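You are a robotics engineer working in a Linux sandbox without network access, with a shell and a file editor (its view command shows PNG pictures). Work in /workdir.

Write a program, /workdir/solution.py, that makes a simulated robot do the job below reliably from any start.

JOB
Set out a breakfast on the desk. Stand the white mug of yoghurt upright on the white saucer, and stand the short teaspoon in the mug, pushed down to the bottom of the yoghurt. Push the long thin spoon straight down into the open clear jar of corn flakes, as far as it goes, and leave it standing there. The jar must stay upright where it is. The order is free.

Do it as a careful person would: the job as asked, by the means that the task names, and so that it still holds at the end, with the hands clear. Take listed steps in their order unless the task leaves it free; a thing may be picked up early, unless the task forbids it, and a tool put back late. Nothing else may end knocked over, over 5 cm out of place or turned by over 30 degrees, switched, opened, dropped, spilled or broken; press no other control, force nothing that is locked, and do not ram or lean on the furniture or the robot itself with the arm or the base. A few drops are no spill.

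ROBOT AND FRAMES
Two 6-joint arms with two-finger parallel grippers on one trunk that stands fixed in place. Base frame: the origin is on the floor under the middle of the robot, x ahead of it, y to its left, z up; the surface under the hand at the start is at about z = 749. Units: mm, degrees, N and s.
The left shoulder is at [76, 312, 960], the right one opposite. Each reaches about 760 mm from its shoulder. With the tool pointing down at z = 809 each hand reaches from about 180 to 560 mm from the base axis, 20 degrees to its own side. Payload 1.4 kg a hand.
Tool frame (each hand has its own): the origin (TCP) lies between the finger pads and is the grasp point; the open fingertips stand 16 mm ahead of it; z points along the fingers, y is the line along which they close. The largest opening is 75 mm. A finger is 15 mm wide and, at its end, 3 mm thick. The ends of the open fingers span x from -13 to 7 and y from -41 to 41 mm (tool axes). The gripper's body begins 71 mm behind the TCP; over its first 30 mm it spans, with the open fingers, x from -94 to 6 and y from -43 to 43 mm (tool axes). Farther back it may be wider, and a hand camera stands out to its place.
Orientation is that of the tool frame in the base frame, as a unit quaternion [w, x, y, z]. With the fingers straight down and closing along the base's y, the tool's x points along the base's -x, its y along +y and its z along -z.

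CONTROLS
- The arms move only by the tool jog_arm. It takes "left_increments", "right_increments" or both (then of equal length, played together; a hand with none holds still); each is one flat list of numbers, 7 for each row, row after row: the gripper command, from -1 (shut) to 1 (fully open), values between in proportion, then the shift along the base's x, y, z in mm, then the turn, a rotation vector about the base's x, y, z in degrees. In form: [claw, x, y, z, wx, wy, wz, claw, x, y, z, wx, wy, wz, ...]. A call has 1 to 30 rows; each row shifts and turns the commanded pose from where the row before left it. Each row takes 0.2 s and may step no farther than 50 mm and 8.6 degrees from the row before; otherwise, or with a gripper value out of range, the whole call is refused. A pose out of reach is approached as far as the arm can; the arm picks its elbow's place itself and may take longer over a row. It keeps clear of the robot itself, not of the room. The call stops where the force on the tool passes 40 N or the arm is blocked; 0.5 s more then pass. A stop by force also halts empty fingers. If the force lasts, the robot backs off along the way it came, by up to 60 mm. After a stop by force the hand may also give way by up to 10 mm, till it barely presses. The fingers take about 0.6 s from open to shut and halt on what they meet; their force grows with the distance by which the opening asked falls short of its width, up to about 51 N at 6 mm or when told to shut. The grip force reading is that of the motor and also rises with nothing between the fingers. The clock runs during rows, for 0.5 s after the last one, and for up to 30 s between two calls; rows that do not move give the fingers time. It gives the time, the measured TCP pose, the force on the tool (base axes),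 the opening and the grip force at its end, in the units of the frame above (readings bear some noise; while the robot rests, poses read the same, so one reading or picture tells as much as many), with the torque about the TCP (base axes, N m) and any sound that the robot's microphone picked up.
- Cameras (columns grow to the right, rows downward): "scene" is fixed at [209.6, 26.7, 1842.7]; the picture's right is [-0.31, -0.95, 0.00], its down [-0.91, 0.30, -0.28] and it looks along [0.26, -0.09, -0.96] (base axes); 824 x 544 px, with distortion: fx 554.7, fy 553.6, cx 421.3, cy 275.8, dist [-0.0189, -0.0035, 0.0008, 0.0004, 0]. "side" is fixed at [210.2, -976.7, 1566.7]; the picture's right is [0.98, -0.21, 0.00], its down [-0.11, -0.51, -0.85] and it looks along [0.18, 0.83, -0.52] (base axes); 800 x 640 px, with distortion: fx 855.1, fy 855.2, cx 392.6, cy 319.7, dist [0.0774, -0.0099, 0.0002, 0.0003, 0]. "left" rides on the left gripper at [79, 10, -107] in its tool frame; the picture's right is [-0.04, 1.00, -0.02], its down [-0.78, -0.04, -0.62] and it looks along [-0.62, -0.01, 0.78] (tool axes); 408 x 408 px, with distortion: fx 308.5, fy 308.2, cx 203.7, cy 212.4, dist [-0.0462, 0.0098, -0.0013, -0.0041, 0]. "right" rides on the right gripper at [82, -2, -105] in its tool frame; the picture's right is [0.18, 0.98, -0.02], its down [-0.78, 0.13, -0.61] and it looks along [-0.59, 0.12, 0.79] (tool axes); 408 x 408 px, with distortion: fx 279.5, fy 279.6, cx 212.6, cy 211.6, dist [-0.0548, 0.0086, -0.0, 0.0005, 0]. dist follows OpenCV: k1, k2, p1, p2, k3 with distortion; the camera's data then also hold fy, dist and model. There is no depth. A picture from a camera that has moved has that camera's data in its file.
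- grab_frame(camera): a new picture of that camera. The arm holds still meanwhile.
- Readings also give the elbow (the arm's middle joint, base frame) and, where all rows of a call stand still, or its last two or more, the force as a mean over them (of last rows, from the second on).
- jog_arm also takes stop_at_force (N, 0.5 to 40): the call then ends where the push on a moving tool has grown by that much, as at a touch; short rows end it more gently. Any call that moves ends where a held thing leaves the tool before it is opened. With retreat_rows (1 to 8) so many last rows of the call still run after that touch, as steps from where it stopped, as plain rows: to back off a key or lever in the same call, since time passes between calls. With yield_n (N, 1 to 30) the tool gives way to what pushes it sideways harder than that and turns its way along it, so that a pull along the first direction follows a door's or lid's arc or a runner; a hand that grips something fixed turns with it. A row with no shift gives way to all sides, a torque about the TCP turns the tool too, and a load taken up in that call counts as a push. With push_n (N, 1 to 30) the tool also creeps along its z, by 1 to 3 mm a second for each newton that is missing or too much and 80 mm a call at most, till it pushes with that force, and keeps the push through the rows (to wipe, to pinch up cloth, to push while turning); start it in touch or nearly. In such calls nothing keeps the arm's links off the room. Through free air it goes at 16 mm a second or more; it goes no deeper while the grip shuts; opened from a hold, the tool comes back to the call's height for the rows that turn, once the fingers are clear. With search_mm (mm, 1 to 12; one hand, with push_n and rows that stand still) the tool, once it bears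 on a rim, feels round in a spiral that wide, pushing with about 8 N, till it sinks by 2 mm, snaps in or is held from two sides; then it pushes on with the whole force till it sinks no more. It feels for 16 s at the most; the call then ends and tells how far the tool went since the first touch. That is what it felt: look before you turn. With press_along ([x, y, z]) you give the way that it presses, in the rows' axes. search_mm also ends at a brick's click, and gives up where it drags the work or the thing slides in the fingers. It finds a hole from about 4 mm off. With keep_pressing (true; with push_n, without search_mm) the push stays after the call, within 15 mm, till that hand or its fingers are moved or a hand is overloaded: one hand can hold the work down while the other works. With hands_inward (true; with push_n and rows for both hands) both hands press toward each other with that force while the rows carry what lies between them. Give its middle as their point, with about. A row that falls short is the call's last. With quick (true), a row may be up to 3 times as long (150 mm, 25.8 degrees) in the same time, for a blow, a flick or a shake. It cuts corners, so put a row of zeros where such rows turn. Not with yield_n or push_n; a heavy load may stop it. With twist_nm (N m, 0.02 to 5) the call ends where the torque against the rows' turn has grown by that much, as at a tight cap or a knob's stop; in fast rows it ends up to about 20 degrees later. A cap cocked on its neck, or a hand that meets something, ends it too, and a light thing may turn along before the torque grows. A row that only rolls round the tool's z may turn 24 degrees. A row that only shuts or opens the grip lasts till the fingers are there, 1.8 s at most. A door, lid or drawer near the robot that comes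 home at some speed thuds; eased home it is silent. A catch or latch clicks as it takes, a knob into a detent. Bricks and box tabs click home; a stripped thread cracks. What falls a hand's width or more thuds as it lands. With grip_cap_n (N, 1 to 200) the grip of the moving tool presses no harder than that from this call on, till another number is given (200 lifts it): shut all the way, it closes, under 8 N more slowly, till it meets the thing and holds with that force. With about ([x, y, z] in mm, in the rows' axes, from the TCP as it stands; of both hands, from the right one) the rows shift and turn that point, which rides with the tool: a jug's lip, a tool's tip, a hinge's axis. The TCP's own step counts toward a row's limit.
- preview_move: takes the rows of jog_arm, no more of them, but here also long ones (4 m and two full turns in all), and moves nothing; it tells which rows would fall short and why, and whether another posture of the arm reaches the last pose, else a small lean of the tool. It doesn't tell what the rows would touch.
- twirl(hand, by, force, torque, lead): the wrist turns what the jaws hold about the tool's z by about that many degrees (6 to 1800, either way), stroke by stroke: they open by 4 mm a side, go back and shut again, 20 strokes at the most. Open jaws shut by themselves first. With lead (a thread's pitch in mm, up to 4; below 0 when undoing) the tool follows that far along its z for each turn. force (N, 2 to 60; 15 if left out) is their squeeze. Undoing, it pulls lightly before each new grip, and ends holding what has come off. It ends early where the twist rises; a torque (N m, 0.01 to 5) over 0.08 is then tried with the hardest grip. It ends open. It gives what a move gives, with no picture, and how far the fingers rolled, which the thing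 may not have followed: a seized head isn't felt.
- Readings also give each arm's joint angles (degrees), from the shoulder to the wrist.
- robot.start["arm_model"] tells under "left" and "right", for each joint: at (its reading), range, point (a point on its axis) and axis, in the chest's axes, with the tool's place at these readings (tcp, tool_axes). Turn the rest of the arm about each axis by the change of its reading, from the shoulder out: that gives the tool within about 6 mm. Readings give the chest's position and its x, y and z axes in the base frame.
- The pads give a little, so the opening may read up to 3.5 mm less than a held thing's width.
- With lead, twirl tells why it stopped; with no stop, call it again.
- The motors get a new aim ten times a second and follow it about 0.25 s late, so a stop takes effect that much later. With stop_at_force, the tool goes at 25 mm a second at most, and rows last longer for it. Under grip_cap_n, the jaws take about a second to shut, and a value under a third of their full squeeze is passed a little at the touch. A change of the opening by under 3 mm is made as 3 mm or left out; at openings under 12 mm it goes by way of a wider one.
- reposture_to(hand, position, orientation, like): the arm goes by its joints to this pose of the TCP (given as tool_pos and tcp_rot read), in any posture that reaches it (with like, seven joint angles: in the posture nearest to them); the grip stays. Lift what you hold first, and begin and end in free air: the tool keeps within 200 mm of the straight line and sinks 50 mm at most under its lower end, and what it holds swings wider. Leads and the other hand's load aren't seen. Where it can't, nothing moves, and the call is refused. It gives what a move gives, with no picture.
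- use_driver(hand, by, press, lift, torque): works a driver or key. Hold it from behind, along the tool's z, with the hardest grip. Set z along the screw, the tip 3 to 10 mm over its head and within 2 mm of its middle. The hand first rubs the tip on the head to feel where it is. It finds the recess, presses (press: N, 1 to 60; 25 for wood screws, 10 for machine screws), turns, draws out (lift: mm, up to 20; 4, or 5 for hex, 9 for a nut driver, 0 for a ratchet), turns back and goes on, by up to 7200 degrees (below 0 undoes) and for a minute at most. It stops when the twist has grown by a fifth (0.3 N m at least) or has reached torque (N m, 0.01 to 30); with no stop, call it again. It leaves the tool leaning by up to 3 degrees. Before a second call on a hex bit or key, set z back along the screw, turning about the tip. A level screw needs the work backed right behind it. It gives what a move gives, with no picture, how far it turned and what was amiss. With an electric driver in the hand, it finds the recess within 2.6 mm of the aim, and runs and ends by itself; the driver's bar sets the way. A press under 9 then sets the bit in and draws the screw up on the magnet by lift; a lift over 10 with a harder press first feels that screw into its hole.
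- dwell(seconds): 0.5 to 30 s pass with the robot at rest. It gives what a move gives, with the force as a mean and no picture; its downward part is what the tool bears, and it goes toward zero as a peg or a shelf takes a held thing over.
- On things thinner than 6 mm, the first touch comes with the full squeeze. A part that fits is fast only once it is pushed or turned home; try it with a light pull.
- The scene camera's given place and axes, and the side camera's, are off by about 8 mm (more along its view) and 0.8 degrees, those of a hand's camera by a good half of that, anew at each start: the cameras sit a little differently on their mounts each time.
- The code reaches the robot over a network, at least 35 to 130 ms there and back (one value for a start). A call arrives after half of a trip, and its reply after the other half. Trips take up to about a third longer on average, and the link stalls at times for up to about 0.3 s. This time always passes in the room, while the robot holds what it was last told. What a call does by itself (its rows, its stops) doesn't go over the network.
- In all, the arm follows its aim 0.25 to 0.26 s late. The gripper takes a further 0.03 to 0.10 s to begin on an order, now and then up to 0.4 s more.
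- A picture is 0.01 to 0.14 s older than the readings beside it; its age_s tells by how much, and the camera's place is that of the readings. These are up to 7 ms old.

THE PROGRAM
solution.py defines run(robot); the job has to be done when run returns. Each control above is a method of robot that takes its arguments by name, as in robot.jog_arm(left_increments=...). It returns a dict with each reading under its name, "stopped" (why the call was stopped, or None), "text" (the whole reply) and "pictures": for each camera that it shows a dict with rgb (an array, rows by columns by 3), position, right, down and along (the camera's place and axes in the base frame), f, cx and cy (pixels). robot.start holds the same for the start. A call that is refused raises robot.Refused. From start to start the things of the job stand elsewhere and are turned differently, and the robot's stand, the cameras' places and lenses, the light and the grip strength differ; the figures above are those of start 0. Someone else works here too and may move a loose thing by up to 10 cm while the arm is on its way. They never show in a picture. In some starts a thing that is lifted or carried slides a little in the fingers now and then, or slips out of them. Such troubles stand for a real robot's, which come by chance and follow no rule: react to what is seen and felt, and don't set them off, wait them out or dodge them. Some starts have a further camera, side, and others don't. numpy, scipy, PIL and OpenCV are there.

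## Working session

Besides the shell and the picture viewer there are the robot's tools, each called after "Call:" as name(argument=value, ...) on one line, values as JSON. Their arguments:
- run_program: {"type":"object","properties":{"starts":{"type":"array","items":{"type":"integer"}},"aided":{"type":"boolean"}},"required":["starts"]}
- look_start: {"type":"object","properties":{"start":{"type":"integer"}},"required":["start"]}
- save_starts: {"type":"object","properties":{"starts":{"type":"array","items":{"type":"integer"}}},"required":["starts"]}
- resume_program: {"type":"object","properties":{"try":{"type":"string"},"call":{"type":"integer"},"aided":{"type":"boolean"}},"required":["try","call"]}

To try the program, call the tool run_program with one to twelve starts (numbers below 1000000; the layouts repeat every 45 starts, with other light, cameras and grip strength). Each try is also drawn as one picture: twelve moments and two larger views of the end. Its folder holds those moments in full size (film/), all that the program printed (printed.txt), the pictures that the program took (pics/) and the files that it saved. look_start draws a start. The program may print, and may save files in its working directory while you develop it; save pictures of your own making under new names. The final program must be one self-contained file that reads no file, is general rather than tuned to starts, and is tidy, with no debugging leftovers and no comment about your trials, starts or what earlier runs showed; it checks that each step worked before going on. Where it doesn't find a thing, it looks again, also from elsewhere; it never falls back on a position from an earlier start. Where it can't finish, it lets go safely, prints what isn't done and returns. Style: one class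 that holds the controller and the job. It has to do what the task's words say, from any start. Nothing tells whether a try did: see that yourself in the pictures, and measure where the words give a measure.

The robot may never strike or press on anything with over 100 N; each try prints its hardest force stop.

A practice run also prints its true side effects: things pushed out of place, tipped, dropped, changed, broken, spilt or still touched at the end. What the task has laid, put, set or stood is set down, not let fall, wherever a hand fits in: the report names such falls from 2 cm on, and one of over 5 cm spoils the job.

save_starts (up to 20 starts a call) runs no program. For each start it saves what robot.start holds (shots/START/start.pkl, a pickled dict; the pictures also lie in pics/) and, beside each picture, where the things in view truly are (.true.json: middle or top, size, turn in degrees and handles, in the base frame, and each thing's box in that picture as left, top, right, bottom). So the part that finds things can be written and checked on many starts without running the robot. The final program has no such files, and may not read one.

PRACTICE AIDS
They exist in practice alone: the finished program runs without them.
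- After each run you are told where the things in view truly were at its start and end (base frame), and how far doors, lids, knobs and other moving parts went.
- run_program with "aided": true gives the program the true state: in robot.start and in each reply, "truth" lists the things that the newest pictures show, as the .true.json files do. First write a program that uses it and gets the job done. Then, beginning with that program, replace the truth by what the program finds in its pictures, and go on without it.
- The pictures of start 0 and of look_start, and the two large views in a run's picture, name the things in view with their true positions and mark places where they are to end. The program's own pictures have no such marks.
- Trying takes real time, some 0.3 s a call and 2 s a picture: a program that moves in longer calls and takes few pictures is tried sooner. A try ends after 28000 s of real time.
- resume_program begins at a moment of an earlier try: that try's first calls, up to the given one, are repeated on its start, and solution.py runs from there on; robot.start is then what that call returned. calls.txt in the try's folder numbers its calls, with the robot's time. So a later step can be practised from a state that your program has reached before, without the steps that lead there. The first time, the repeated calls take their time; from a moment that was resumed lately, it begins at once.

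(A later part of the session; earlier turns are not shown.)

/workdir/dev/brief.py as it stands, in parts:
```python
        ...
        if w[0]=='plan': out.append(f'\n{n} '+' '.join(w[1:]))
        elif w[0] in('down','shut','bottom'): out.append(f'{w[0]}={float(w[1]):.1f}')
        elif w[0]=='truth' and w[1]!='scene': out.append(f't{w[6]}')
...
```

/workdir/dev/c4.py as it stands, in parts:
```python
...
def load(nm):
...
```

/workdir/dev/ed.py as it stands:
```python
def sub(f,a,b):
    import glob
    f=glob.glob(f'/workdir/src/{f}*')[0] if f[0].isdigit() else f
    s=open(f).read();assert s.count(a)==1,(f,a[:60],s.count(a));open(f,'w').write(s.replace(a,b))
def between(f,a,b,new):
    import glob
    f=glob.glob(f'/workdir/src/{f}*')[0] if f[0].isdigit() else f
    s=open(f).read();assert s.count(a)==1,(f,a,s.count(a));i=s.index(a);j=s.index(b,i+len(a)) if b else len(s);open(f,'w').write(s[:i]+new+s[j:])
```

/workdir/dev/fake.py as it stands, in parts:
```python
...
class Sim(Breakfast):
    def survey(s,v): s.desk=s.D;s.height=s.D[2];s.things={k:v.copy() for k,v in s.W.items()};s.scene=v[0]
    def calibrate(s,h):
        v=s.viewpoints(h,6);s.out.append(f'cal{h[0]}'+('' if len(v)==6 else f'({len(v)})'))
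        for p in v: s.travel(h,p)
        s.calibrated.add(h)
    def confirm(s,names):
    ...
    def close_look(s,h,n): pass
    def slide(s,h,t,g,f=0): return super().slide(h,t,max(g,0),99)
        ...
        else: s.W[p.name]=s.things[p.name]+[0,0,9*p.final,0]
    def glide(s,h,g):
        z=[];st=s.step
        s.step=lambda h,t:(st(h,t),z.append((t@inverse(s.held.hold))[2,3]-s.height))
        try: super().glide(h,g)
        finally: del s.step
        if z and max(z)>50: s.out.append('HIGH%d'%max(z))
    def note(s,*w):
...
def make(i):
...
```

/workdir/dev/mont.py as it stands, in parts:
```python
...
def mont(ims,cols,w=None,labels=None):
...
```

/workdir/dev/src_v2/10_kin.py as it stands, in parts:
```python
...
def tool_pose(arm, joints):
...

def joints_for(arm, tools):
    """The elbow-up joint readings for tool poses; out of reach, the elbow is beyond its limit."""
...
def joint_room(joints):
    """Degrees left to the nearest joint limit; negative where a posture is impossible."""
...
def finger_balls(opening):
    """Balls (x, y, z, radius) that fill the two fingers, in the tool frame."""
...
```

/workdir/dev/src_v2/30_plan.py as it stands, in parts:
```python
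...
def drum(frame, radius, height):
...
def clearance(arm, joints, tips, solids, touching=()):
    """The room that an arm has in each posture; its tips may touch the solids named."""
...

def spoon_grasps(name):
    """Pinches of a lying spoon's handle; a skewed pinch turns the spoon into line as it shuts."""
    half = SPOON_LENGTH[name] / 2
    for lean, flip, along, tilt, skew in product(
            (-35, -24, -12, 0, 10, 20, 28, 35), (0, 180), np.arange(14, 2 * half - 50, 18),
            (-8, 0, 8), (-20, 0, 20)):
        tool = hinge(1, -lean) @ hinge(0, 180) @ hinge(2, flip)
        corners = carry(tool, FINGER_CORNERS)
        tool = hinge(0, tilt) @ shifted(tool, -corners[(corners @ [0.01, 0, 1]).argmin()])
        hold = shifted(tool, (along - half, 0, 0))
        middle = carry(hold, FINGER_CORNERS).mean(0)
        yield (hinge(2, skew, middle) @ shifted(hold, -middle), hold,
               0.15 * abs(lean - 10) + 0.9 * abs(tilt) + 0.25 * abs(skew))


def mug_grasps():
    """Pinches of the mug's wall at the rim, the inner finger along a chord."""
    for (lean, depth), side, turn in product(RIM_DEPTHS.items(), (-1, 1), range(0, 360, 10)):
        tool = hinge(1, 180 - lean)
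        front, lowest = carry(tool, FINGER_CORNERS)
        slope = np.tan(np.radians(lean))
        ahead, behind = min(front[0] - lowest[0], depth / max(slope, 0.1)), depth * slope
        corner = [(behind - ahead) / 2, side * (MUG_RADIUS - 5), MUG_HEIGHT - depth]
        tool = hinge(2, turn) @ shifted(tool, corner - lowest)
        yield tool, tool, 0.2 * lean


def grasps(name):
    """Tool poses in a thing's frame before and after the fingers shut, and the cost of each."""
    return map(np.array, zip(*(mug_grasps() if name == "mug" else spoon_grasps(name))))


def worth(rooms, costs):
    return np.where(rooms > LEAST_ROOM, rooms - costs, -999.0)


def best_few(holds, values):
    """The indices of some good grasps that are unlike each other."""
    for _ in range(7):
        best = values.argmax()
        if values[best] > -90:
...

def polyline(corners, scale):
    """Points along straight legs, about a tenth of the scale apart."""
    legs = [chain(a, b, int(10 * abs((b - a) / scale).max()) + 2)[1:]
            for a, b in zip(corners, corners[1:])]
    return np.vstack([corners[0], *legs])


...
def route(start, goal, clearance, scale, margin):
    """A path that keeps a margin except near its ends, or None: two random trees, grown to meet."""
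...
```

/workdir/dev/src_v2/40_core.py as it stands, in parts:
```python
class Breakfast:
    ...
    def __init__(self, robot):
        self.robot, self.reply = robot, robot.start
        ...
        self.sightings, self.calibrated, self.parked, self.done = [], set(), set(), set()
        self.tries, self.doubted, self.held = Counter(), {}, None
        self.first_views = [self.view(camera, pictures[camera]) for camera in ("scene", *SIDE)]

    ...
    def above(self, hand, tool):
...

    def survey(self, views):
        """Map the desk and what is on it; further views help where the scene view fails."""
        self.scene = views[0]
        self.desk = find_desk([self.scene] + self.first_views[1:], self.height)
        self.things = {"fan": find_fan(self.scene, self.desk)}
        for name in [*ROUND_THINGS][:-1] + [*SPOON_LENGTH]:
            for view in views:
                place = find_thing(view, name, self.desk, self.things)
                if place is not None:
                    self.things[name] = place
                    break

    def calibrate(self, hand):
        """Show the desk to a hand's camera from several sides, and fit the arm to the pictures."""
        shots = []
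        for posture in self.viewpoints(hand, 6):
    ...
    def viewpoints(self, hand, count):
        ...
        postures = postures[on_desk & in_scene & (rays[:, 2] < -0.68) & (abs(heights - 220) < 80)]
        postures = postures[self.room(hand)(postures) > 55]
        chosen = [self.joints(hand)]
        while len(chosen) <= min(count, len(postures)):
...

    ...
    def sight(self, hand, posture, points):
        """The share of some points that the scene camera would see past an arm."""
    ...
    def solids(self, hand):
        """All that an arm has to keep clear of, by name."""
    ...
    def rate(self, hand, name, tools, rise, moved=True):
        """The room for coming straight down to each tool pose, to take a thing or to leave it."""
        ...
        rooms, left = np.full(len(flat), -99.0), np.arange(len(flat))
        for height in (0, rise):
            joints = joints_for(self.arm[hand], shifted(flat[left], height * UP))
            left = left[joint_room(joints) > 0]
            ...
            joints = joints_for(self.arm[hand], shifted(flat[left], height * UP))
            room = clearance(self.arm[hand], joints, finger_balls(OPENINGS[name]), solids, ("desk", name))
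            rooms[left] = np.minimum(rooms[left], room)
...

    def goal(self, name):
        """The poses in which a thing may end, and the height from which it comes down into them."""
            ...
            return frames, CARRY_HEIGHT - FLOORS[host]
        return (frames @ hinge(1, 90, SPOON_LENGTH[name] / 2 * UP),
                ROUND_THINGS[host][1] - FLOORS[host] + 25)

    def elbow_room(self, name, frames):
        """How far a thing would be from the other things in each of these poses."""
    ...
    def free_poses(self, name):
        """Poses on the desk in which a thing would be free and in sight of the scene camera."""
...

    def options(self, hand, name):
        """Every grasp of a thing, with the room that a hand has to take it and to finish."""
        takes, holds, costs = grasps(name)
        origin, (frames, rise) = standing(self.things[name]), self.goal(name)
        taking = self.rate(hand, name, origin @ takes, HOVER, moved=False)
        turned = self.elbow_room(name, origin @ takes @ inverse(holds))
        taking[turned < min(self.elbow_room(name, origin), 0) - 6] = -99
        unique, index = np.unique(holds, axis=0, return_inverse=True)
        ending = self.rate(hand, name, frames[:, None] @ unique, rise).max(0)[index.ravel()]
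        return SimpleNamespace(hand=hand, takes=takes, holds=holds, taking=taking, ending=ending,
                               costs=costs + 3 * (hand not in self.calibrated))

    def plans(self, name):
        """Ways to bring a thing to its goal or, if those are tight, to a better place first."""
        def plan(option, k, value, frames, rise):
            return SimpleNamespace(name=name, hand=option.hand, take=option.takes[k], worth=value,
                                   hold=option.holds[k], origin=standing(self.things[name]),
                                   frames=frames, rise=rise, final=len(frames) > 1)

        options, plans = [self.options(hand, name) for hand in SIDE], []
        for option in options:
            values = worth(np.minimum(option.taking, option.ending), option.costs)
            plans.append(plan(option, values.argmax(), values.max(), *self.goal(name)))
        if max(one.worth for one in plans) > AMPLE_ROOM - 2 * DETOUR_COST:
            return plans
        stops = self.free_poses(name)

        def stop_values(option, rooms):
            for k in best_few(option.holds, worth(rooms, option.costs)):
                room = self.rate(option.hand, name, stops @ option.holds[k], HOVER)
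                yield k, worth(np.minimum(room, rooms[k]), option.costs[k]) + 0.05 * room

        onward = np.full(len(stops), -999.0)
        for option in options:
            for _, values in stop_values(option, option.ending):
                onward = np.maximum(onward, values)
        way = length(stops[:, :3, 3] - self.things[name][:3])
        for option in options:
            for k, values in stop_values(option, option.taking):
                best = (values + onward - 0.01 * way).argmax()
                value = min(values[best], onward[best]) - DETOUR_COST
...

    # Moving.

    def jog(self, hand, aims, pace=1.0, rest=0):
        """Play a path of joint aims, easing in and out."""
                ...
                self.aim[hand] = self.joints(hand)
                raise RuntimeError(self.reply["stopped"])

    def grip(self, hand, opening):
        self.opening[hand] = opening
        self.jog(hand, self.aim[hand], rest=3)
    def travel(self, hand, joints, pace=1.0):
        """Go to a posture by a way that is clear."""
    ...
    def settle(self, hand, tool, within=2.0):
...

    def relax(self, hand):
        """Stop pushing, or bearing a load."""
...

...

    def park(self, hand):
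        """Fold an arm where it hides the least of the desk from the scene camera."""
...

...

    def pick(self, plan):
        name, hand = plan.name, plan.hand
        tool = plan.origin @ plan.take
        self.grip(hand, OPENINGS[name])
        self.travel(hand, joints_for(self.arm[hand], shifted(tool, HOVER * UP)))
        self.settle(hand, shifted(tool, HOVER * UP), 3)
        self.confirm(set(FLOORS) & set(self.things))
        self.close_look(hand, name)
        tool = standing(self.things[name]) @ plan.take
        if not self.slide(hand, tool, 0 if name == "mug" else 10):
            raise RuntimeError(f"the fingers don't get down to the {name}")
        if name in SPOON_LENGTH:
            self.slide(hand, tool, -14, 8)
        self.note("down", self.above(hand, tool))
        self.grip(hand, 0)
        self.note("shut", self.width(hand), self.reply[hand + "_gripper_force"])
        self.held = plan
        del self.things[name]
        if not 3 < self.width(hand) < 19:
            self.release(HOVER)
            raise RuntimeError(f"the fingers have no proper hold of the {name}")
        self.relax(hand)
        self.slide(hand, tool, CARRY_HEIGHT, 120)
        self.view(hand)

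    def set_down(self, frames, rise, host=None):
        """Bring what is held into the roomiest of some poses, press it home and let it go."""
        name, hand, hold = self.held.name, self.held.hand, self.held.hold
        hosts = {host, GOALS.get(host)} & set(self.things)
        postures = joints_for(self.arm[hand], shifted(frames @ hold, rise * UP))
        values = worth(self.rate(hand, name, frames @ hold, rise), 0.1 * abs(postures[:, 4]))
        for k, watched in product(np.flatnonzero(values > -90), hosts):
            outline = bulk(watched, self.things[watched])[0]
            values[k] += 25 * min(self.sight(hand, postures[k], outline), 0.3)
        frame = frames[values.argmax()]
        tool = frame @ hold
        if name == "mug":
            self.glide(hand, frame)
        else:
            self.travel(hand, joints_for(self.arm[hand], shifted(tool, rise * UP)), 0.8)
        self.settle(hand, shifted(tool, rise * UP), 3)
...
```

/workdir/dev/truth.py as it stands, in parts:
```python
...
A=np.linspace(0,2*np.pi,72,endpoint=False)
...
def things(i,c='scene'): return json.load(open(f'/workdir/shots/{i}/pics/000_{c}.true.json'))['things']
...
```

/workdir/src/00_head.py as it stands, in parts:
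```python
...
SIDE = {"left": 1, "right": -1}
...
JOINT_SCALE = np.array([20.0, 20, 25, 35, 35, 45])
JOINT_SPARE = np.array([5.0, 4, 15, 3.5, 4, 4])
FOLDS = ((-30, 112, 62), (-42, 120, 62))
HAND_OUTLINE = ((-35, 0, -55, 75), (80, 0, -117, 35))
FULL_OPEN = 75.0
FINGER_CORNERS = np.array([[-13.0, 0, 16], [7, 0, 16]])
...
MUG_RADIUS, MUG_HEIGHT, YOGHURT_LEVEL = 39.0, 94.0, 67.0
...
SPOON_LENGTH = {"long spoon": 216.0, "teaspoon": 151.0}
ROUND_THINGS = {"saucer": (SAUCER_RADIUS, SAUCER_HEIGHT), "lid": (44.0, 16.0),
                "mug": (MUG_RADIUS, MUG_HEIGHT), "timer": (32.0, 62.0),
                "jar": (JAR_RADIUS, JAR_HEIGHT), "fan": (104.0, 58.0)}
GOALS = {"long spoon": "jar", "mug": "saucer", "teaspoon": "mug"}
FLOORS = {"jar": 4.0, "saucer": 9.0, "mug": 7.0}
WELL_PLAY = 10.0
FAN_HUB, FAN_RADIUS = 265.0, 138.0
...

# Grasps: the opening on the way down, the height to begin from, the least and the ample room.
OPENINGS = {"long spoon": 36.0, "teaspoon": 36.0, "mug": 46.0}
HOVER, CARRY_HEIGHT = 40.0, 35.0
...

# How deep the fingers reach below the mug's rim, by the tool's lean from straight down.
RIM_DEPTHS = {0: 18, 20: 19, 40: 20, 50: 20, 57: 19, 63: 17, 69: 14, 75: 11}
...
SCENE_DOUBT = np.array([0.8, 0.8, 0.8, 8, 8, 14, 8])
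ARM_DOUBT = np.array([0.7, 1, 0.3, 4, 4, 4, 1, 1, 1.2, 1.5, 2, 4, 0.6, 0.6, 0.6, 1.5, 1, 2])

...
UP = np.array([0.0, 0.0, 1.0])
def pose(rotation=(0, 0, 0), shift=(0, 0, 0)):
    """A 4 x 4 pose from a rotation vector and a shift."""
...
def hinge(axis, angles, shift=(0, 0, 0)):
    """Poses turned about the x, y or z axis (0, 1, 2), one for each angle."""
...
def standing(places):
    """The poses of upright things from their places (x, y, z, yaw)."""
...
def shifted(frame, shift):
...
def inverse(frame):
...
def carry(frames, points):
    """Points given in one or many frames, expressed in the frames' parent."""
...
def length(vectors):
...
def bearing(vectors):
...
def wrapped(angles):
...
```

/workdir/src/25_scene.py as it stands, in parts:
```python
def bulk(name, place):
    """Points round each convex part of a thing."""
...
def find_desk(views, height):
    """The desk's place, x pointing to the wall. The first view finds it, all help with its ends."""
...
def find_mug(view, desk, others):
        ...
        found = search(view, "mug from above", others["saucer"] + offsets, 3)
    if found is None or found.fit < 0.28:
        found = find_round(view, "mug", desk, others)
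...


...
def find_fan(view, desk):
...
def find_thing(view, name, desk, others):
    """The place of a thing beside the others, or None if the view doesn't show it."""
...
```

View /workdir/dev/m1.png

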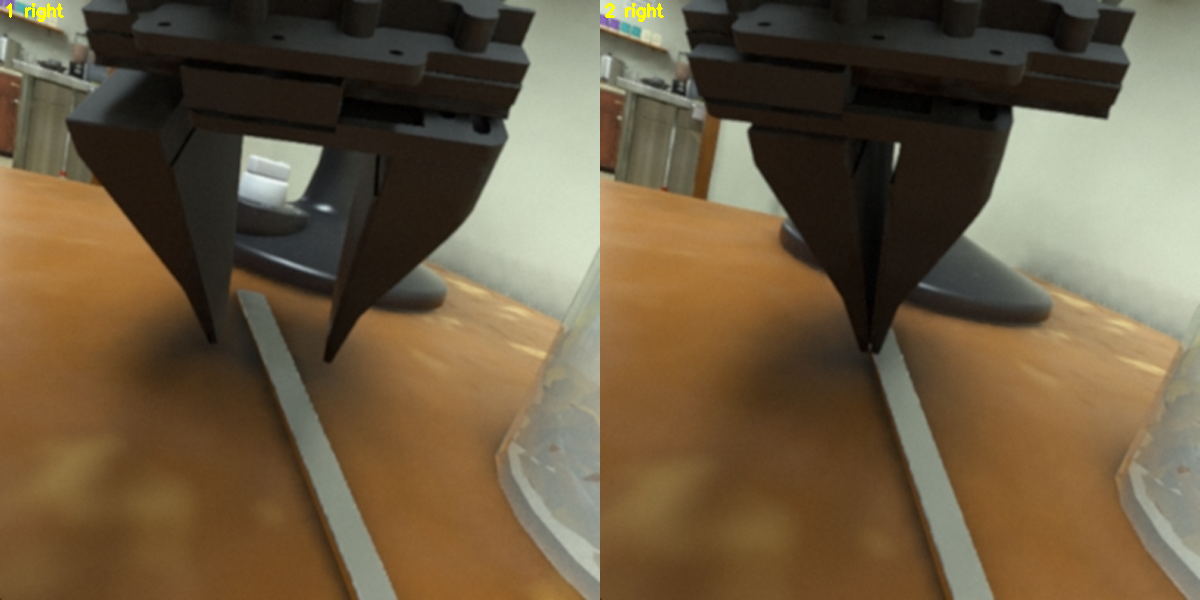

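```bash
cd /workdir/dev && export OMP_NUM_THREADS=1 OPENBLAS_NUM_THREADS=1; cat > g1.py <<'E'
from fake import *
import lib
def G(name):
    half=SPOON_LENGTH[name]/2
    for lean,flip,along,tilt,skew in product((-45,-35,-24,-12,0,10,20,28,35,45),(0,180),[*np.linspace(12,2*half-58,8),2*half-20],(-4,0,4),(-40,-20,0,20,40)):
        tool = hinge(1, -lean) @ hinge(0, 180) @ hinge(2, flip)
        corners = carry(tool, FINGER_CORNERS)
        tool = hinge(0, tilt) @ shifted(tool, -corners[(corners @ [0.01, 0, 1]).argmin()])
        hold = shifted(tool, (along - half, 0, 0))
        middle = carry(hold, FINGER_CORNERS).mean(0)
        yield hinge(2, skew, middle) @ shifted(hold, -middle),hold,(lean,along>2*half-30,tilt,skew)
old=lib.thing_solids
def truefan(name,place):
    S=old(name,place)
    if name=='fan':
        F=standing(place);A=F@hinge(1,90,FAN_HUB*UP)
        S[name]=S[name][:2]+[drum(A@pose(shift=(0,0,-5)),138,85),drum(A@pose(shift=(0,0,-120)),60,120)]
    return S
def one(a):
    i,n=a;R,B=make(i);B.survey([B.scene])
    for h in SIDE:B.park(h)
    T,H,I=map(np.array,zip(*G(n)));I=abs(I);O=standing(B.things[n]);out=f'{i} {n[:3]}'
    for fan in (old,truefan):
        lib.thing_solids=fan
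        ok=B.elbow_room(n,O@T@inverse(H))>=min(B.elbow_room(n,O),0)-6
        pl=(I[:,1:]==0).all(1)&(I[:,0]<40)
        if fan is old and max(B.rate(h,n,O@T[pl],HOVER,False).max() for h in SIDE)>16: return
        r=np.where(ok,np.max([B.rate(h,n,O@T,HOVER,False) for h in SIDE],0),-99)
        out+=' ||'
        for tag,lim in (('plain',(35,0,0,0)),('bowl',(35,1,0,0)),('sk20',(35,0,0,20)),('sk40',(35,0,0,40)),('+l45',(45,0,0,40)),('+t4',(45,0,4,40)),('all',(45,1,4,40))):
            out+=f' {tag} {r[(I<=lim).all(1)].max():.0f}'
    lib.thing_solids=old
    return out
from multiprocessing import Pool
for o in Pool(2).imap(one,[(i,n) for i in TR.STARTS if i<45 and i!=38 for n in SPOON_LENGTH]):
    if o: print(o)
E
time python3 g1.py
```

```text
1 lon || plain -4 bowl 3 sk20 10 sk40 16 +l45 26 +t4 27 all 27 || plain -5 bowl 3 sk20 8 sk40 20 +l45 23 +t4 25 all 25
9 lon || plain 15 bowl 25 sk20 21 sk40 23 +l45 23 +t4 30 all 30 || plain 10 bowl 25 sk20 24 sk40 25 +l45 25 +t4 30 all 30
16 lon || plain 16 bowl 17 sk20 30 sk40 30 +l45 30 +t4 30 all 30 || plain 16 bowl 17 sk20 30 sk40 30 +l45 30 +t4 30 all 30
37 lon || plain 12 bowl 12 sk20 26 sk40 30 +l45 30 +t4 30 all 30 || plain 12 bowl 12 sk20 26 sk40 30 +l45 30 +t4 30 all 30
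real	0m14.752s
user	0m28.495s
sys	0m0.264s
```

```bash
cd /workdir/dev && export OMP_NUM_THREADS=1 OPENBLAS_NUM_THREADS=1; sed '/^def one/,$d' g1.py > g2.py; cat >> g2.py <<'E'
i,n=1,'long spoon';R,B=make(i);B.survey([B.scene])
for h in SIDE:B.park(h)
T,H,I=map(np.array,zip(*G(n)));O=standing(B.things[n]);print(B.desk,B.things)
ok=B.elbow_room(n,O@T@inverse(H))>=min(B.elbow_room(n,O),0)-6
for h in SIDE:
    r=np.where(ok&(I[:,2]==0),B.rate(h,n,O@T,HOVER,False),-99)
    for k in np.argsort(-r)[:7]: print(h,round(r[k]),I[k],H[k][:3,3],H[k][:3,0])
ims=[TR.load(i)['pictures']['scene']['rgb'][...,::-1] for i in (1,19)]
cv2.imwrite('m1.png',mont(ims,2,750,['1','19']))
E
python3 g2.py
```

```text
[583.   80.6 743.    1. ] {'saucer': array([459., -65., 743., 171.]), 'lid': array([679., 135., 743., 131.]), 'mug': array([725.1, -54.3, 743. ,  15. ]), 'timer': array([ 419., -241.,  743., -128.]), 'jar': array([499., 117., 743., 176.]), 'fan': array([ 547.,  324.,  743., -192.]), 'long spoon': array([415., 177., 743., -87.]), 'teaspoon': array([356.,   8., 743.,  86.])}
left 17 [-45   0   0 -40] [-89.6   0.   16.3] [ 0.7  0.  -0.7]
left 16 [-35   0   0 -40] [-34.9   0.   20.6] [-0.8 -0.   0.6]
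left 14 [-45   0   0 -40] [-52.2   0.   20.5] [-0.7 -0.   0.7]
left 14 [-45   0   0 -40] [-73.    0.   20.5] [-0.7 -0.   0.7]
left 14 [-45   0   0 -40] [-93.9   0.   20.5] [-0.7 -0.   0.7]
left 13 [-45   0   0 -40] [-68.8   0.   16.3] [ 0.7  0.  -0.7]
left 10 [-45   0   0 -40] [-31.3   0.   20.5] [-0.7 -0.   0.7]
right 26 [-45   0   0 -40] [-47.9   0.   16.3] [ 0.7  0.  -0.7]
right 23 [-45   0   0 -40] [-27.1   0.   16.3] [ 0.7  0.  -0.7]
right 21 [-45   0   0 -40] [-68.8   0.   16.3] [ 0.7  0.  -0.7]
right 12 [-45   0   0 -40] [-89.6   0.   16.3] [ 0.7  0.  -0.7]
right 10 [-35   0   0 -20] [-9.1  0.  17.1] [ 0.8  0.  -0.6]
right 6 [-35   0   0 -40] [-30.    0.   17.1] [ 0.8  0.  -0.6]
right 6 [-45   0   0 -20] [-6.2  0.  16.3] [ 0.7  0.  -0.7]
```

View /workdir/dev/m1.png

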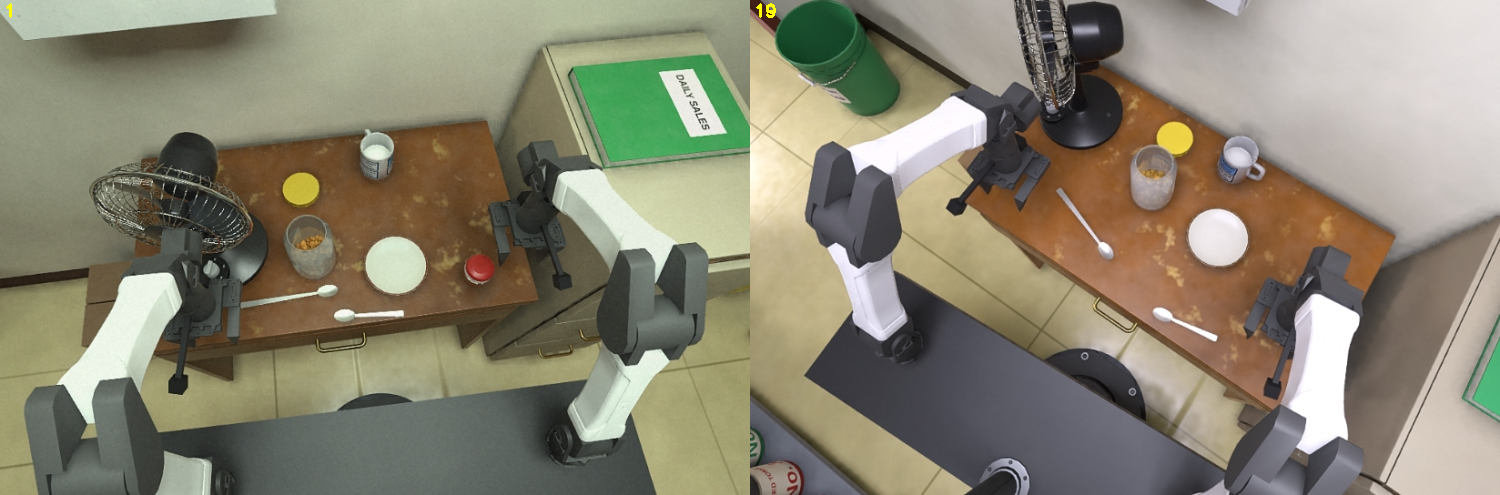

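```bash
cd /workdir/dev && export OMP_NUM_THREADS=1 OPENBLAS_NUM_THREADS=1; cat > g3.py <<'E'
from fake import *
def one(i):
    R,B=make(i);B.survey([B.scene]);B.done={'long spoon'}
    for h in SIDE:B.park(h)
    T,H,C=grasps('mug');lean=np.round(C/.2);m=B.things['mug']
    r=np.max([B.rate(h,'mug',standing(m)@T,HOVER,False) for h in SIDE],0)
    sh=min((np.array([60,300*s]) for s in(1,-1)),key=lambda s:length(m[:2]-s))
    return int(length(m[:2]-sh)),i,int(lean[r>15].min()) if (r>15).any() else None,int(r.max()),int(wrapped(m[3]-bearing(sh-m[:2])))
from multiprocessing import Pool
print(*[f'{d}mm#{i}:l{l},r{r},h{h}' for d,i,l,r,h in sorted(Pool(2).map(one,[i for i in TR.STARTS if i<45]))])
E
python3 g3.py
```

```text
536mm#38:l40,r30,h-95 565mm#32:l40,r30,h103 591mm#28:l40,r30,h-89 599mm#20:l40,r29,h0 601mm#9:l40,r30,h155 609mm#15:l40,r29,h57 609mm#44:l40,r30,h57 616mm#2:l40,r30,h31 621mm#17:l40,r30,h69 623mm#0:l40,r30,h-156 623mm#6:l40,r30,h-126 626mm#30:l40,r30,h169 628mm#35:l40,r30,h-93 632mm#26:l40,r30,h-100 634mm#16:l40,r30,h114 637mm#11:l40,r30,h-70 637mm#22:l40,r30,h85 638mm#37:l40,r30,h-169 646mm#41:l50,r30,h-112 651mm#24:l50,r30,h179 653mm#10:l50,r30,h76 655mm#4:l50,r30,h127 657mm#40:l50,r30,h-165 658mm#39:l50,r25,h3 660mm#7:l50,r30,h-165 664mm#18:l50,r30,h158 672mm#42:l50,r30,h123 673mm#31:l50,r30,h136 674mm#36:l50,r30,h144 678mm#5:l50,r30,h68 680mm#21:l50,r30,h-169 681mm#27:l57,r30,h-65 681mm#43:l57,r30,h70 687mm#34:l57,r27,h-152 691mm#29:l57,r30,h60 696mm#12:l57,r28,h161 700mm#3:l57,r30,h71 703mm#13:l57,r30,h62 705mm#33:l63,r30,h-93 709mm#1:l63,r30,h174 712mm#14:l63,r30,h-118 729mm#8:l69,r18,h21 733mm#19:lNone,r3,h65
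```

```bash
cd /workdir/dev && export OMP_NUM_THREADS=1 OPENBLAS_NUM_THREADS=1; cat > g4.py <<'E'
from fake import *
for i in (19,8):
    R,B=make(i);B.survey([B.scene]);B.done={'long spoon'}
    for h in SIDE:B.park(h)
    T,H,C=grasps('mug');lean=np.round(C/.2);m=B.things['mug'];print(m,carry(inverse(standing(B.desk)),m[:3]))
    h='right';X=standing(m)@T;q=joints_for(B.arm[h],X);jr=np.minimum(joint_room(q),joint_room(joints_for(B.arm[h],shifted(X,40*UP))))
    for k in np.argsort(-jr)[:7]:
        S=B.solids(h);c={n:int(min(clearance(B.arm[h],joints_for(B.arm[h],shifted(X[[k]],z*UP)),finger_balls(46),{n:S[n]},('desk','mug'))[0] for z in(0,40))) for n in S}
        print(lean[k],q[k],sorted(c.items(),key=lambda x:x[1])[:3])
print(TR.load(0)['arm_model']['right'].keys(),[j['range'] for j in TR.load(0)['arm_model']['right']['joints']])
E
python3 g4.py
```

```text
[759.  -77.6 746.  -97. ] [[178.6 -47.2   0. ]]
75.0 [ 18.   75.5  47.  -17.   14.5   4. ] [('saucer', -9), ('mug handle', 9), ('desk', 21)]
75.0 [ 17.1  75.5  46.9 -16.9 -15.3  -4.2] [('saucer', -9), ('desk', 21), ('mug handle', 27)]
75.0 [ 19.6  76.1  45.7 -16.9  -3.2  -0.9] [('saucer', -9), ('desk', 21), ('mug handle', 30)]
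75.0 [ 15.5  76.3  45.5 -16.7   2.4   0.6] [('saucer', -9), ('mug handle', 12), ('desk', 21)]
75.0 [ 20.5  76.9  43.8 -13.8  26.5   7.7] [('saucer', -9), ('mug handle', 6), ('desk', 21)]
75.0 [ 14.6  77.   43.3 -13.4 -27.3  -8. ] [('saucer', -9), ('desk', 21), ('mug handle', 23)]
75.0 [ 22.   79.2  39.3 -13.4   8.7   2.4] [('saucer', -9), ('desk', 21), ('mug handle', 34)]
[ 743.3  -45.   745.  -138. ] [[172.5 -50.2   0. ]]
75.0 [ 20.9  74.1  50.1 -19.  -10.7  -2.9] [('saucer', -8), ('mug handle', 18), ('desk', 21)]
75.0 [ 19.2  74.3  49.8 -19.    7.    1.9] [('saucer', 0), ('mug handle', 20), ('desk', 21)]
75.0 [ 21.8  74.3  49.5 -17.9  19.1   5.3] [('saucer', -8), ('desk', 21), ('mug handle', 22)]
75.0 [ 18.4  74.7  48.6 -17.  -22.8  -6.5] [('saucer', 0), ('mug handle', 18), ('desk', 21)]
75.0 [ 23.4  75.5  47.4 -17.9   1.4   0.4] [('saucer', -9), ('mug handle', 19), ('desk', 21)]
75.0 [ 16.8  76.3  45.6 -16.9  -5.   -1.4] [('saucer', 15), ('mug handle', 19), ('desk', 21)]
75.0 [ 24.2  76.4  44.7 -13.5  31.    9.3] [('saucer', -9), ('mug handle', 20), ('desk', 21)]Traceback (most recent call last):
  File "/workdir/dev/g4.py", line 10, in <module>
    print(TR.load(0)['arm_model']['right'].keys(),[j['range'] for j in TR.load(0)['arm_model']['right']['joints']])
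                                                                       ~~~~~~~~~~~~~~~~~~~~~~~~~~~~~~~~^^^^^^^^^^
KeyError: 'joints'
```

```bash
cd /workdir/dev && export OMP_NUM_THREADS=1 OPENBLAS_NUM_THREADS=1; cat > g4.py <<'E'
from fake import *
import lib
lib.RIM_DEPTHS.update({66:16,72:13})
for i in (19,):
    R,B=make(i);B.survey([B.scene]);B.done={'long spoon'}
    for h in SIDE:B.park(h)
    T,H,C=grasps('mug');lean=np.round(C/.2);m=B.things['mug']
    h='right';X=standing(m)@T;q=joints_for(B.arm[h],X);r=B.rate(h,'mug',X,HOVER,False)
    for l in (63,66,69,72,75):
        k=np.where(lean==l,r,-999).argmax()
        S=B.solids(h);c={n:int(min(clearance(B.arm[h],joints_for(B.arm[h],shifted(X[[k]],z*UP)),finger_balls(46),{n:S[n]},('desk','mug'))[0] for z in(0,40))) for n in S}
        print(lean[k],r[k].round(),q[k],sorted(c.items(),key=lambda x:x[1])[:3])
E
python3 g4.py
```

```text
63.0 -99.0 [ 27.4  87.1  13.8 127.1  47.3 146.4] [('desk', -214), ('room', -214), ('saucer', -214)]
66.0 -99.0 [ 27.7  87.8  13.8 130.3  48.7 149.5] [('desk', -230), ('room', -230), ('saucer', -230)]
69.0 3.0 [20.1 79.1 34.1  0.1 25.2 10.4] [('saucer', 3), ('mug handle', 3), ('desk', 20)]
72.0 -3.0 [13.2 81.3 32.8 -5.8 -9.4 -3.1] [('saucer', -3), ('mug handle', 16), ('desk', 20)]
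75.0 -8.0 [ 12.3  82.   32.4  -4.9 -39.  -12.5] [('saucer', -7), ('desk', 21), ('room', 21)]
```

```bash
cd /workdir/dev && export OMP_NUM_THREADS=1 OPENBLAS_NUM_THREADS=1; python3 - <<'E'
from ed import *
sub('25','found.fit < 0.28','found.fit < 0.26')
sub('00','JOINT_SPARE = np.array([5.0, 4, 15, 3.5, 4, 4])\n','JOINT_SPARE = np.array([5.0, 4, 15, 3.5, 4, 4])\nJOINT_GIVE = np.array([0.72, 0.72, 0.72, 5.7, 5.7, 5.7]) / 1000  # degrees per N mm\n')
between('00','# Grasps: the opening','# How deep','''# Handling: the opening on the way down, heights above the desk, and the room to keep.
OPENING = 44.0
HOVER, SKIM_HEIGHT, CARRY_HEIGHT = 40.0, 17.0, 40.0
LEAST_ROOM, TIGHT_ROOM, AMPLE_ROOM = 1.0, 10.0, 30.0
DETOUR_COST = 8.0
MOST_SETBACKS, MOST_ROUNDS = 9, 40

# Flakes barely hold a spoon up, so it stands near enough to the rim to be caught by it at once.
OFFSET_AND_LEAN = {"long spoon": (18.0, 3.5), "teaspoon": (0.0, 0.0)}

''')
sub('00','WELL_PLAY = 10.0','MUG_WEIGHT, WELL_PLAY = 5.0, 10.0')
sub('00','[0.7, 1, 0.3, 4, 4, 4,','[0.7, 1, 0.3, 8, 5, 4,')
between('30','def spoon_grasps','def polyline','''def spoon_grasps(name):
    """Pinches of a lying spoon's handle; a skewed pinch turns the spoon into line as it shuts."""
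    half = SPOON_LENGTH[name] / 2
    for lean, flip, along, skew in product(
            (-43, -34, -24, -12, 0, 10, 20, 28, 35, 42), (0, 180),
            np.arange(14, 2 * half - 50, 18), (-40, -20, 0, 20, 40)):
        tool = hinge(1, -lean) @ hinge(0, 180) @ hinge(2, flip)
        corners = carry(tool, FINGER_CORNERS)
        hold = shifted(tool, (along - half, 0, 0) - corners[(corners @ [0.01, 0, 1]).argmin()])
        middle = carry(hold, FINGER_CORNERS).mean(0)
        yield (hinge(2, skew, middle) @ shifted(hold, -middle), hold,
               0.15 * abs(lean - 10) + 0.25 * abs(skew) + 2 * (along < 20), 999 * bool(skew))


def mug_grasps():
    """Pinches of the mug's wall at the rim; a flat hand reaches far, but the mug sags in it."""
    for (lean, depth), side, turn in product(RIM_DEPTHS.items(), (-1, 1), range(0, 360, 10)):
        tool = hinge(1, 180 - lean)
        front, lowest = carry(tool, FINGER_CORNERS)
        slope = np.tan(np.radians(lean))
        ahead, behind = min(front[0] - lowest[0], depth / max(slope, 0.1)), depth * slope
        corner = [(behind - ahead) / 2, side * (MUG_RADIUS - 5), MUG_HEIGHT - depth]
        tool = hinge(2, turn) @ shifted(tool, corner - lowest)
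        yield tool, tool, (lean / 20) ** 2, 18 * (lean > 45)


def grasps(name):
    """Tool poses in a thing's frame before and after the fingers shut, the cost of each grasp,
    and what it costs more to bring the thing all the way to its goal with it."""
    return map(np.array, zip(*(mug_grasps() if name == "mug" else spoon_grasps(name))))


def worth(rooms, costs):
    values = rooms - costs - 2 * np.maximum(TIGHT_ROOM - rooms, 0)
    return np.where(rooms > LEAST_ROOM, values, -999.0)


def alike(holds, hold):
    return abs(holds - hold)[:, :3, :3].max((1, 2)) < 0.3


def best_few(holds, values):
    """The indices of some good grasps that are unlike each other."""
    for _ in range(7):
        best = values.argmax()
        if values[best] > -90:
            yield best
        values = np.where(alike(holds, holds[best]), -999, values)


''')
sub('40','''        self.tries, self.doubted, self.held = Counter(), {}, None
''','''        self.setbacks, self.doubted, self.failed, self.held = Counter(), {}, [], None
''')
between('40','    def survey','    def calibrate','''    def survey(self, views):
        """Map the desk and what is on it; further views help where the scene view fails."""
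        self.scene = views[0]
        self.desk = find_desk([self.scene] + self.first_views[1:], self.height)
        found = {"fan": find_fan(self.scene, self.desk)}
        for name in [*ROUND_THINGS, *sorted(SPOON_LENGTH, key=lambda spoon: spoon in self.done)]:
            for view in views:
                place = None if name in found else find_thing(view, name, self.desk, found)
                if place is not None:
                    found[name] = place
        wanted = set(GOALS) | {GOALS[name] for name in set(GOALS) - self.done}
        obstacles = {name: place for name, place in self.things.items() if name not in wanted}
        self.things = {**obstacles, **found}

''')
sub('40','''        postures = postures[self.room(hand)(postures) > 55]
''','''        rooms = self.room(hand)(postures)
        postures = postures[rooms > (55 if (rooms > 55).sum() > 3 * count else 30)]
        if not len(postures):
            raise RuntimeError(f"the {hand} hand has no room to look at the desk")
''')
sub('40','''        for height in (0, rise):
            joints''','''        rise = max(rise, HOVER)
        for height in (0, rise):
            joints''')
sub('40','finger_balls(OPENINGS[name])','finger_balls(OPENING)')
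sub('40','''        return (frames @ hinge(1, 90, SPOON_LENGTH[name] / 2 * UP),
''','''        offset, lean = OFFSET_AND_LEAN[name]
        return (frames @ hinge(1, lean, (offset, 0, 0)) @ hinge(1, 90, SPOON_LENGTH[name] / 2 * UP),
''')
between('40','    def options','    # Moving.','''    def options(self, hand, name):
        """Every grasp of a thing, with the room that a hand has to take it and to finish."""
        takes, holds, costs, risks = grasps(name)
        origin, (frames, rise) = standing(self.things[name]), self.goal(name)
        taking = self.rate(hand, name, origin @ takes, HOVER, moved=False)
        turned = self.elbow_room(name, origin @ takes @ inverse(holds))
        taking[turned < min(self.elbow_room(name, origin), 0) - 6] = -99
        unique, index = np.unique(holds, axis=0, return_inverse=True)
        ending = self.rate(hand, name, frames[:, None] @ unique, rise).max(0)[index.ravel()]
        costs += 3 * (hand not in self.calibrated)
        costs += sum(1.5 * alike(takes, plan.take) for plan in self.failed if plan.hand == hand)
        return SimpleNamespace(hand=hand, takes=takes, holds=holds, taking=taking, ending=ending,
                               costs=costs, final_costs=costs + risks)

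    def plans(self, name):
        """Ways to bring a thing to its goal or, if those are tight, to a better place first."""
        def plan(option, k, value, frames, rise):
            return SimpleNamespace(name=name, hand=option.hand, take=option.takes[k], worth=value,
                                   hold=option.holds[k], origin=standing(self.things[name]),
                                   frames=frames, rise=rise, final=len(frames) > 1)

        options, plans = [self.options(hand, name) for hand in SIDE], []
        for option in options:
            values = worth(np.minimum(option.taking, option.ending), option.final_costs)
            plans.append(plan(option, values.argmax(), values.max(), *self.goal(name)))
        stops = self.free_poses(name)
        if max(one.worth for one in plans) > AMPLE_ROOM - 2 * DETOUR_COST or not len(stops):
            return plans

        def stop_values(option, rooms, costs):
            for k in best_few(option.holds, worth(rooms, costs)):
                room = self.rate(option.hand, name, stops @ option.holds[k], HOVER)
                yield k, worth(np.minimum(room, rooms[k]), costs[k]) + 0.05 * room

        onward = np.full(len(stops), -999.0)
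        for option in options:
            for _, values in stop_values(option, option.ending, option.final_costs):
                onward = np.maximum(onward, values)
        way = length(stops[:, :3, 3] - self.things[name][:3])
        rise = SKIM_HEIGHT if name == "mug" else HOVER
        for option in options:
            for k, values in stop_values(option, option.taking, option.costs):
                best = (values + onward - 0.02 * way).argmax()
                value = min(values[best], onward[best]) - DETOUR_COST
                plans.append(plan(option, k, value, stops[[best]], rise))
        return plans

''')
sub('40','''                raise RuntimeError(self.reply["stopped"])
''','''                raise RuntimeError(self.reply["stopped"])
        if self.held and self.width(self.held.hand) < 1.5:
            raise RuntimeError(f"the {self.held.name} is not in the fingers")
''')
between('40','    def relax','    def park','''    def bear(self, hand, force):
        """Aim so that the soft joints lift the held thing with this force, or press it down."""
        joints = self.joints(hand)
        nudged = tool_pose(self.arm[hand], joints + np.eye(7, 6)) @ inverse(self.held.hold)
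        levers = np.degrees(nudged[:6, 2, 3] - nudged[6, 2, 3])
        self.jog(hand, joints + force * levers * JOINT_GIVE, 0.4)

    def glide(self, hand, goal, lowest):
        """Carry the mug upright and as low as it can go, until it is above a pose."""
        hold = self.held.hold
        start, end = (np.r_[frame[:2, 3], bearing(frame[:2, 0])]
                      for frame in (self.tool(hand) @ inverse(hold), goal))
        end[2] = start[2] + wrapped(end[2] - start[2])
        flat_things = ["saucer", "lid", *set(SPOON_LENGTH) - self.done]

        def tools(places):
            return standing(np.insert(places, 2, self.height + height, axis=1)) @ hold

        for height, margin in product(sorted({lowest, CARRY_HEIGHT, 90, 180}), (22, 14, 8)):
            room = self.room(hand, ["desk"] + flat_things * (height >= CARRY_HEIGHT))
            path = route(start, end, lambda places: room(joints_for(self.arm[hand], tools(places))),
                         np.array([80.0, 80, 25]), margin)
            if path is not None:
                self.slide(hand, tools(path)[0], 0, 60)
                for tool in tools(path[::-3][::-1]):
                    self.settle(hand, tool, 8)
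                return
        raise RuntimeError("no clear way for the mug")

''')
between('40','    def pick',None,'''    def pick(self, plan):
        """Come down on a thing, pinch it and lift it a little."""
        name, hand = plan.name, plan.hand
        hover = shifted(plan.origin @ plan.take, HOVER * UP)
        self.grip(hand, OPENING)
        self.travel(hand, joints_for(self.arm[hand], hover))
        self.settle(hand, hover, 3)
        self.confirm(set(FLOORS) & set(self.things))
        self.close_look(hand, name)
        tool = standing(self.things[name]) @ plan.take
        if not self.slide(hand, tool, 0 if name == "mug" else 10):
            self.slide(hand, tool, HOVER, 120)
            raise RuntimeError(f"the fingers don't get down to the {name}")
        if name in SPOON_LENGTH:
            self.slide(hand, tool, -14, 8)
        self.note("down", self.above(hand, tool))
        self.held = plan
        del self.things[name]
        self.grip(hand, 0)
        self.note("shut", self.width(hand), self.reply[hand + "_gripper_force"])
        width = self.width(hand)
        if not 3 < width < (12.5 if plan.final and name in SPOON_LENGTH else 24):
            self.release(HOVER)
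            raise RuntimeError(f"the fingers have no proper hold of the {name}")
        self.bear(hand, MUG_WEIGHT if name == "mug" else 0)
        self.slide(hand, tool, SKIM_HEIGHT if name == "mug" else HOVER, 120)
        self.view(hand)
        if plan.final and self.width(hand) < 0.6 * width:
            raise RuntimeError(f"the {name} is sliding out of the fingers")

    def set_down(self, frames, rise, host=None):
        """Bring what is held into the roomiest of some poses, press it home and let it go."""
        name, hand, hold = self.held.name, self.held.hand, self.held.hold
        hosts = {host, GOALS.get(host)} & set(self.things)
        postures = joints_for(self.arm[hand], shifted(frames @ hold, rise * UP))
        values = worth(self.rate(hand, name, frames @ hold, rise), 0.1 * abs(postures[:, 4]))
        for k, watched in product(np.flatnonzero(values > -90), hosts):
            outline = bulk(watched, self.things[watched])[0]
            values[k] += 25 * min(self.sight(hand, postures[k], outline), 0.3)
        frame = frames[values.argmax()]
        tool = frame @ hold
        if name == "mug":
            self.glide(hand, frame, CARRY_HEIGHT if self.held.final else SKIM_HEIGHT)
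        else:
            self.travel(hand, joints_for(self.arm[hand], shifted(tool, rise * UP)), 0.8)
        self.settle(hand, shifted(tool, rise * UP), 3)
        if hosts:
            self.confirm(hosts)
        self.view(hand)
        if not self.slide(hand, tool, 10) and self.above(hand, tool) > 25:
            self.slide(hand, tool, rise, 120)
            raise RuntimeError(f"the {name} meets something on its way down")
        self.slide(hand, tool, -25, 10)
        if host and name in SPOON_LENGTH:
            self.note("touch", self.above(hand, tool))
            self.bear(hand, -PLUNGE_FORCE)
        self.note("bottom", self.above(hand, tool))
        self.bear(hand, 0)
        self.settle(hand, shifted(tool, self.above(hand, tool) * UP), 2.5)
        self.view(hand)
        self.release(max(rise, HOVER))

    def release(self, rise):
        """Open the hand if the thing is still in it, and draw the fingers up and away."""
        plan, self.held = self.held, None
        tool = self.tool(plan.hand)
        frame = tool @ inverse(plan.hold)
        self.things[plan.name] = np.r_[frame[:2, 3], self.height, bearing(frame[:2, 0])]
        if self.width(plan.hand) > 1.5:
            self.grip(plan.hand, OPENING)
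        self.slide(plan.hand, tool, rise)

    def put_back(self):
        """Free the hand after a step has gone wrong."""
        plan = self.held
        if self.width(plan.hand) > 1.5:
            try:
                self.set_down(plan.origin[None], min(plan.rise, HOVER))
            except RuntimeError:
                if self.held and self.width(plan.hand) > 1.5:
                    self.slide(plan.hand, self.tool(plan.hand), -400, 30)
        if self.held:
            self.release(HOVER)

    def look(self, views=()):
        """Fold the arms away, map the desk anew and see what is done."""
        for hand in SIDE:
            if hand not in self.parked:
                self.park(hand)
        self.survey([self.view("scene"), *views])
        self.done -= set(SPOON_LENGTH) & set(self.things)
        if {"mug", "saucer"} <= set(self.things):
            offset = length((self.things["mug"] - self.things["saucer"])[:2])
            self.note("mug off saucer", offset)
            seated = offset < WELL_PLAY * (2 if "teaspoon" in self.done else 1)
            self.done = self.done | {"mug"} if seated else self.done - {"mug"}

    def advance(self, name):
        """Take the next step that brings a thing toward its goal."""
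        needed = {name, GOALS[name]}
        if needed - set(self.things):
            self.look([view for hand in SIDE for view in self.calibrate(hand)])
        for missing in needed - set(self.things):
            self.setbacks[name] += 4
            raise RuntimeError(f"the {missing} is nowhere to be seen")
        plan = max(self.plans(name), key=lambda one: one.worth)
        self.note("plan", name, plan.hand, plan.final, plan.worth, plan.take[:3, 2], plan.take[:3, 3])
        if plan.worth < -90:
            self.setbacks[name] += 2
            raise RuntimeError(f"no hand has room to bring the {name} to the {GOALS[name]}")
        if plan.hand not in self.calibrated:
            self.calibrate(plan.hand)
            return
        self.failed.append(plan)
        self.pick(plan)
        self.set_down(plan.frames, plan.rise, GOALS[name] if plan.final else None)
        self.failed.clear()
        if plan.final:
            self.done.add(name)

    def next_thing(self):
        """What to work on: the teaspoon waits for the mug, and what keeps failing waits a while."""
        todo = [name for name in GOALS
                if name not in self.done and self.setbacks[name] < MOST_SETBACKS]
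        ready = [name for name in todo if GOALS[name] not in todo]
        return min(ready, key=lambda name: self.setbacks[name] // 3, default=None)

    def note(self, *words):
        pass

    def run(self):
        self.survey(self.first_views[:1])
        for rounds_left in range(MOST_ROUNDS, 0, -1):
            name = None
            try:
                if self.held:
                    self.put_back()
                self.look()
                name = self.next_thing()
                if name is None or rounds_left <= 3:
                    break
                self.advance(name)
            except (RuntimeError, self.robot.Refused) as trouble:
                self.note("TROUBLE", trouble)
                self.setbacks[name] += 1
                print(f"Taking a new look: {trouble}")
        for name in GOALS:
            if name not in self.done:
                print(f"Not done: the {name} has not been brought to the {GOALS[name]}.")
''')
sub('00','MUG_WEIGHT, WELL_PLAY = 5.0, 10.0','MUG_WEIGHT, PLUNGE_FORCE = 5.0, 5.0\nWELL_PLAY = 10.0')
sub('fake.py','def glide(s,h,g):','def glide(s,h,g,l):')
sub('fake.py','super().glide(h,g)','super().glide(h,g,l)')
sub('fake.py',"if z and max(z)>50:","if z and max(z)>l+8:")
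sub('brief.py',"('down','shut','bottom')","('down','shut','bottom','touch')")
E
time python3 fake.py | sed 's/cal[lr] //g'
```

```text
0 11s 3 |lL~16 |lL28 v19 |mR26 v34 |tR28 v44
1 12s 3 !no hand has room to bring the long spoon to the jar |mR~14 |mR30 v28 |tR~21 |tR28 v46 |lR~-27 |lL6 v37
2 6s 3 |lL28 v22 |mR26 v32 |tR28 v50
3 6s 3 |lL~12 |lL28 v39 |mR~15 |mR26 v22 |tL26 v40
4 10s 3 |lL26 v23 |mR~17 |mR30 v10 |tL~22 |tL28 v28
5 10s 3 |lL18 v39 |mR~17 |mR29 v24 |tR18 v58
6 6s 3 |lL28 v22 |mR26 v36 |tR~22 |tR28 v48
7 10s 3 |lL~18 |lL28 v40 |mR~16 |mR30 v8 |tR28 v40
8 8s 3 |lL16 v35 |mR~0 |mR29 v20 |tL~22 |tL28 v40
9 5s 3 |lR~4 |lR28 v40 |mR26 v40 |tR28 v64
10 14s 3 |lL~22 |lL28 v35 |mR~17 |mR29 v38 |tR28 v62
11 5s 3 |lL23 v18 |mR26 v52 |tR28 v62
12 7s 3 |lL~6 |lL17 v41 |mR~15 |mR30 v26 |tR11 v58
13 20s 3 |lR20 v20 |mR~15 HIGH40 |mR30 !no clear way for the mug |mR29 v36 |tR28 v38
14 9s 3 |lL~22 |lL28 v39 |mR~12 |mR30 v12 |tL28 v50
15 5s 3 |lL~22 |lL28 v22 |mR26 v46 |tR~22 |tR28 v64
16 7s 3 |lL~3 |lL25 v42 |mR26 v38 |tL~22 |tL28 v38
17 6s 3 |lL21 v23 |mR26 v26 |tR28 v52
18 7s 3 |lL~22 |lL28 v41 |mR~17 |mR30 v14 |tR28 v56
19 6s 3 |lL~22 |lL28 v38 |mR~-29 |mR29 v22 |tR28 v36
20 4s 3 |lL~9 |lL28 v20 |mL25 v16 |tL~22 |tL28 v46
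21 9s 3 |lL~22 |lL28 v24 |mR~15 |mR29 v44 |tR~22 |tR28 v46
22 6s 3 |lL~22 |lR28 v42 |mR26 v36 |tR~20 |tR28 v58
24 5s 3 |lR28 v36 |mR~17 |mR30 v30 |tR~11 |tR28 v46
26 7s 3 |lL14 v35 |mR26 v52 |tL~22 |tR28 v62
27 9s 3 |lL~22 |lL28 v22 |mR~15 |mR29 v52 |tR28 v56
28 3s 3 |lR18 v40 |mR26 v52 |tR28 v62
29 6s 3 |lL26 v41 |mR~15 |mR29 v30 |tR17 v34
30 7s 3 |lL18 v40 |mR26 v32 |tR28 v32
31 12s 3 |lL~7 |lL20 v37 |mR~17 |mR29 v22 |tL19 v44
32 6s 3 |lL~14 |lL28 v30 |mR26 v38 |tR28 v64
33 7s 3 |lL24 v38 |mR~13 |mR29 v16 |tR28 v40
34 6s 3 |lL26 v24 |mL~13 |mR26 v24 |tL~22 |tL28 v34
35 3s 3 |lR21 v28 |mR26 v46 |tR~22 |tR28 v44
36 7s 3 |lL24 v20 |mR~17 |mR30 v42 |tR28 v64
37 4s 3 |lR~9 |lR28 v39 |mR26 v46 |tR~22 |tR28 v52
38 4s 3 |lR~22 |lR28 v40 |mR26 v40 |tR28 v24
39 7s 3 |lL25 v20 |mR~12 |mR29 v52 |tR28 v46
40 10s 3 |lL28 v28 |mR~17 |mR29 v52 |tR20 v64
41 9s 3 |lL26 v39 |mR~17 |mR29 v20 |tR28 v34
42 6s 3 |lR23 v40 |mR~17 |mR30 v28 |tR28 v60
43 7s 3 |lR~15 |lL25 v24 |mR~15 |mR29 v40 |tR26 v22
44 7s 3 |lL~13 |lL28 v39 |mR26 v34 |tR15 v56
real	2m40.348s
user	5m5.237s
sys	0m10.156s
```

```bash
cd /workdir && cat src/*.py dev/tail.py > solution.py
```

```text
(no output)
```

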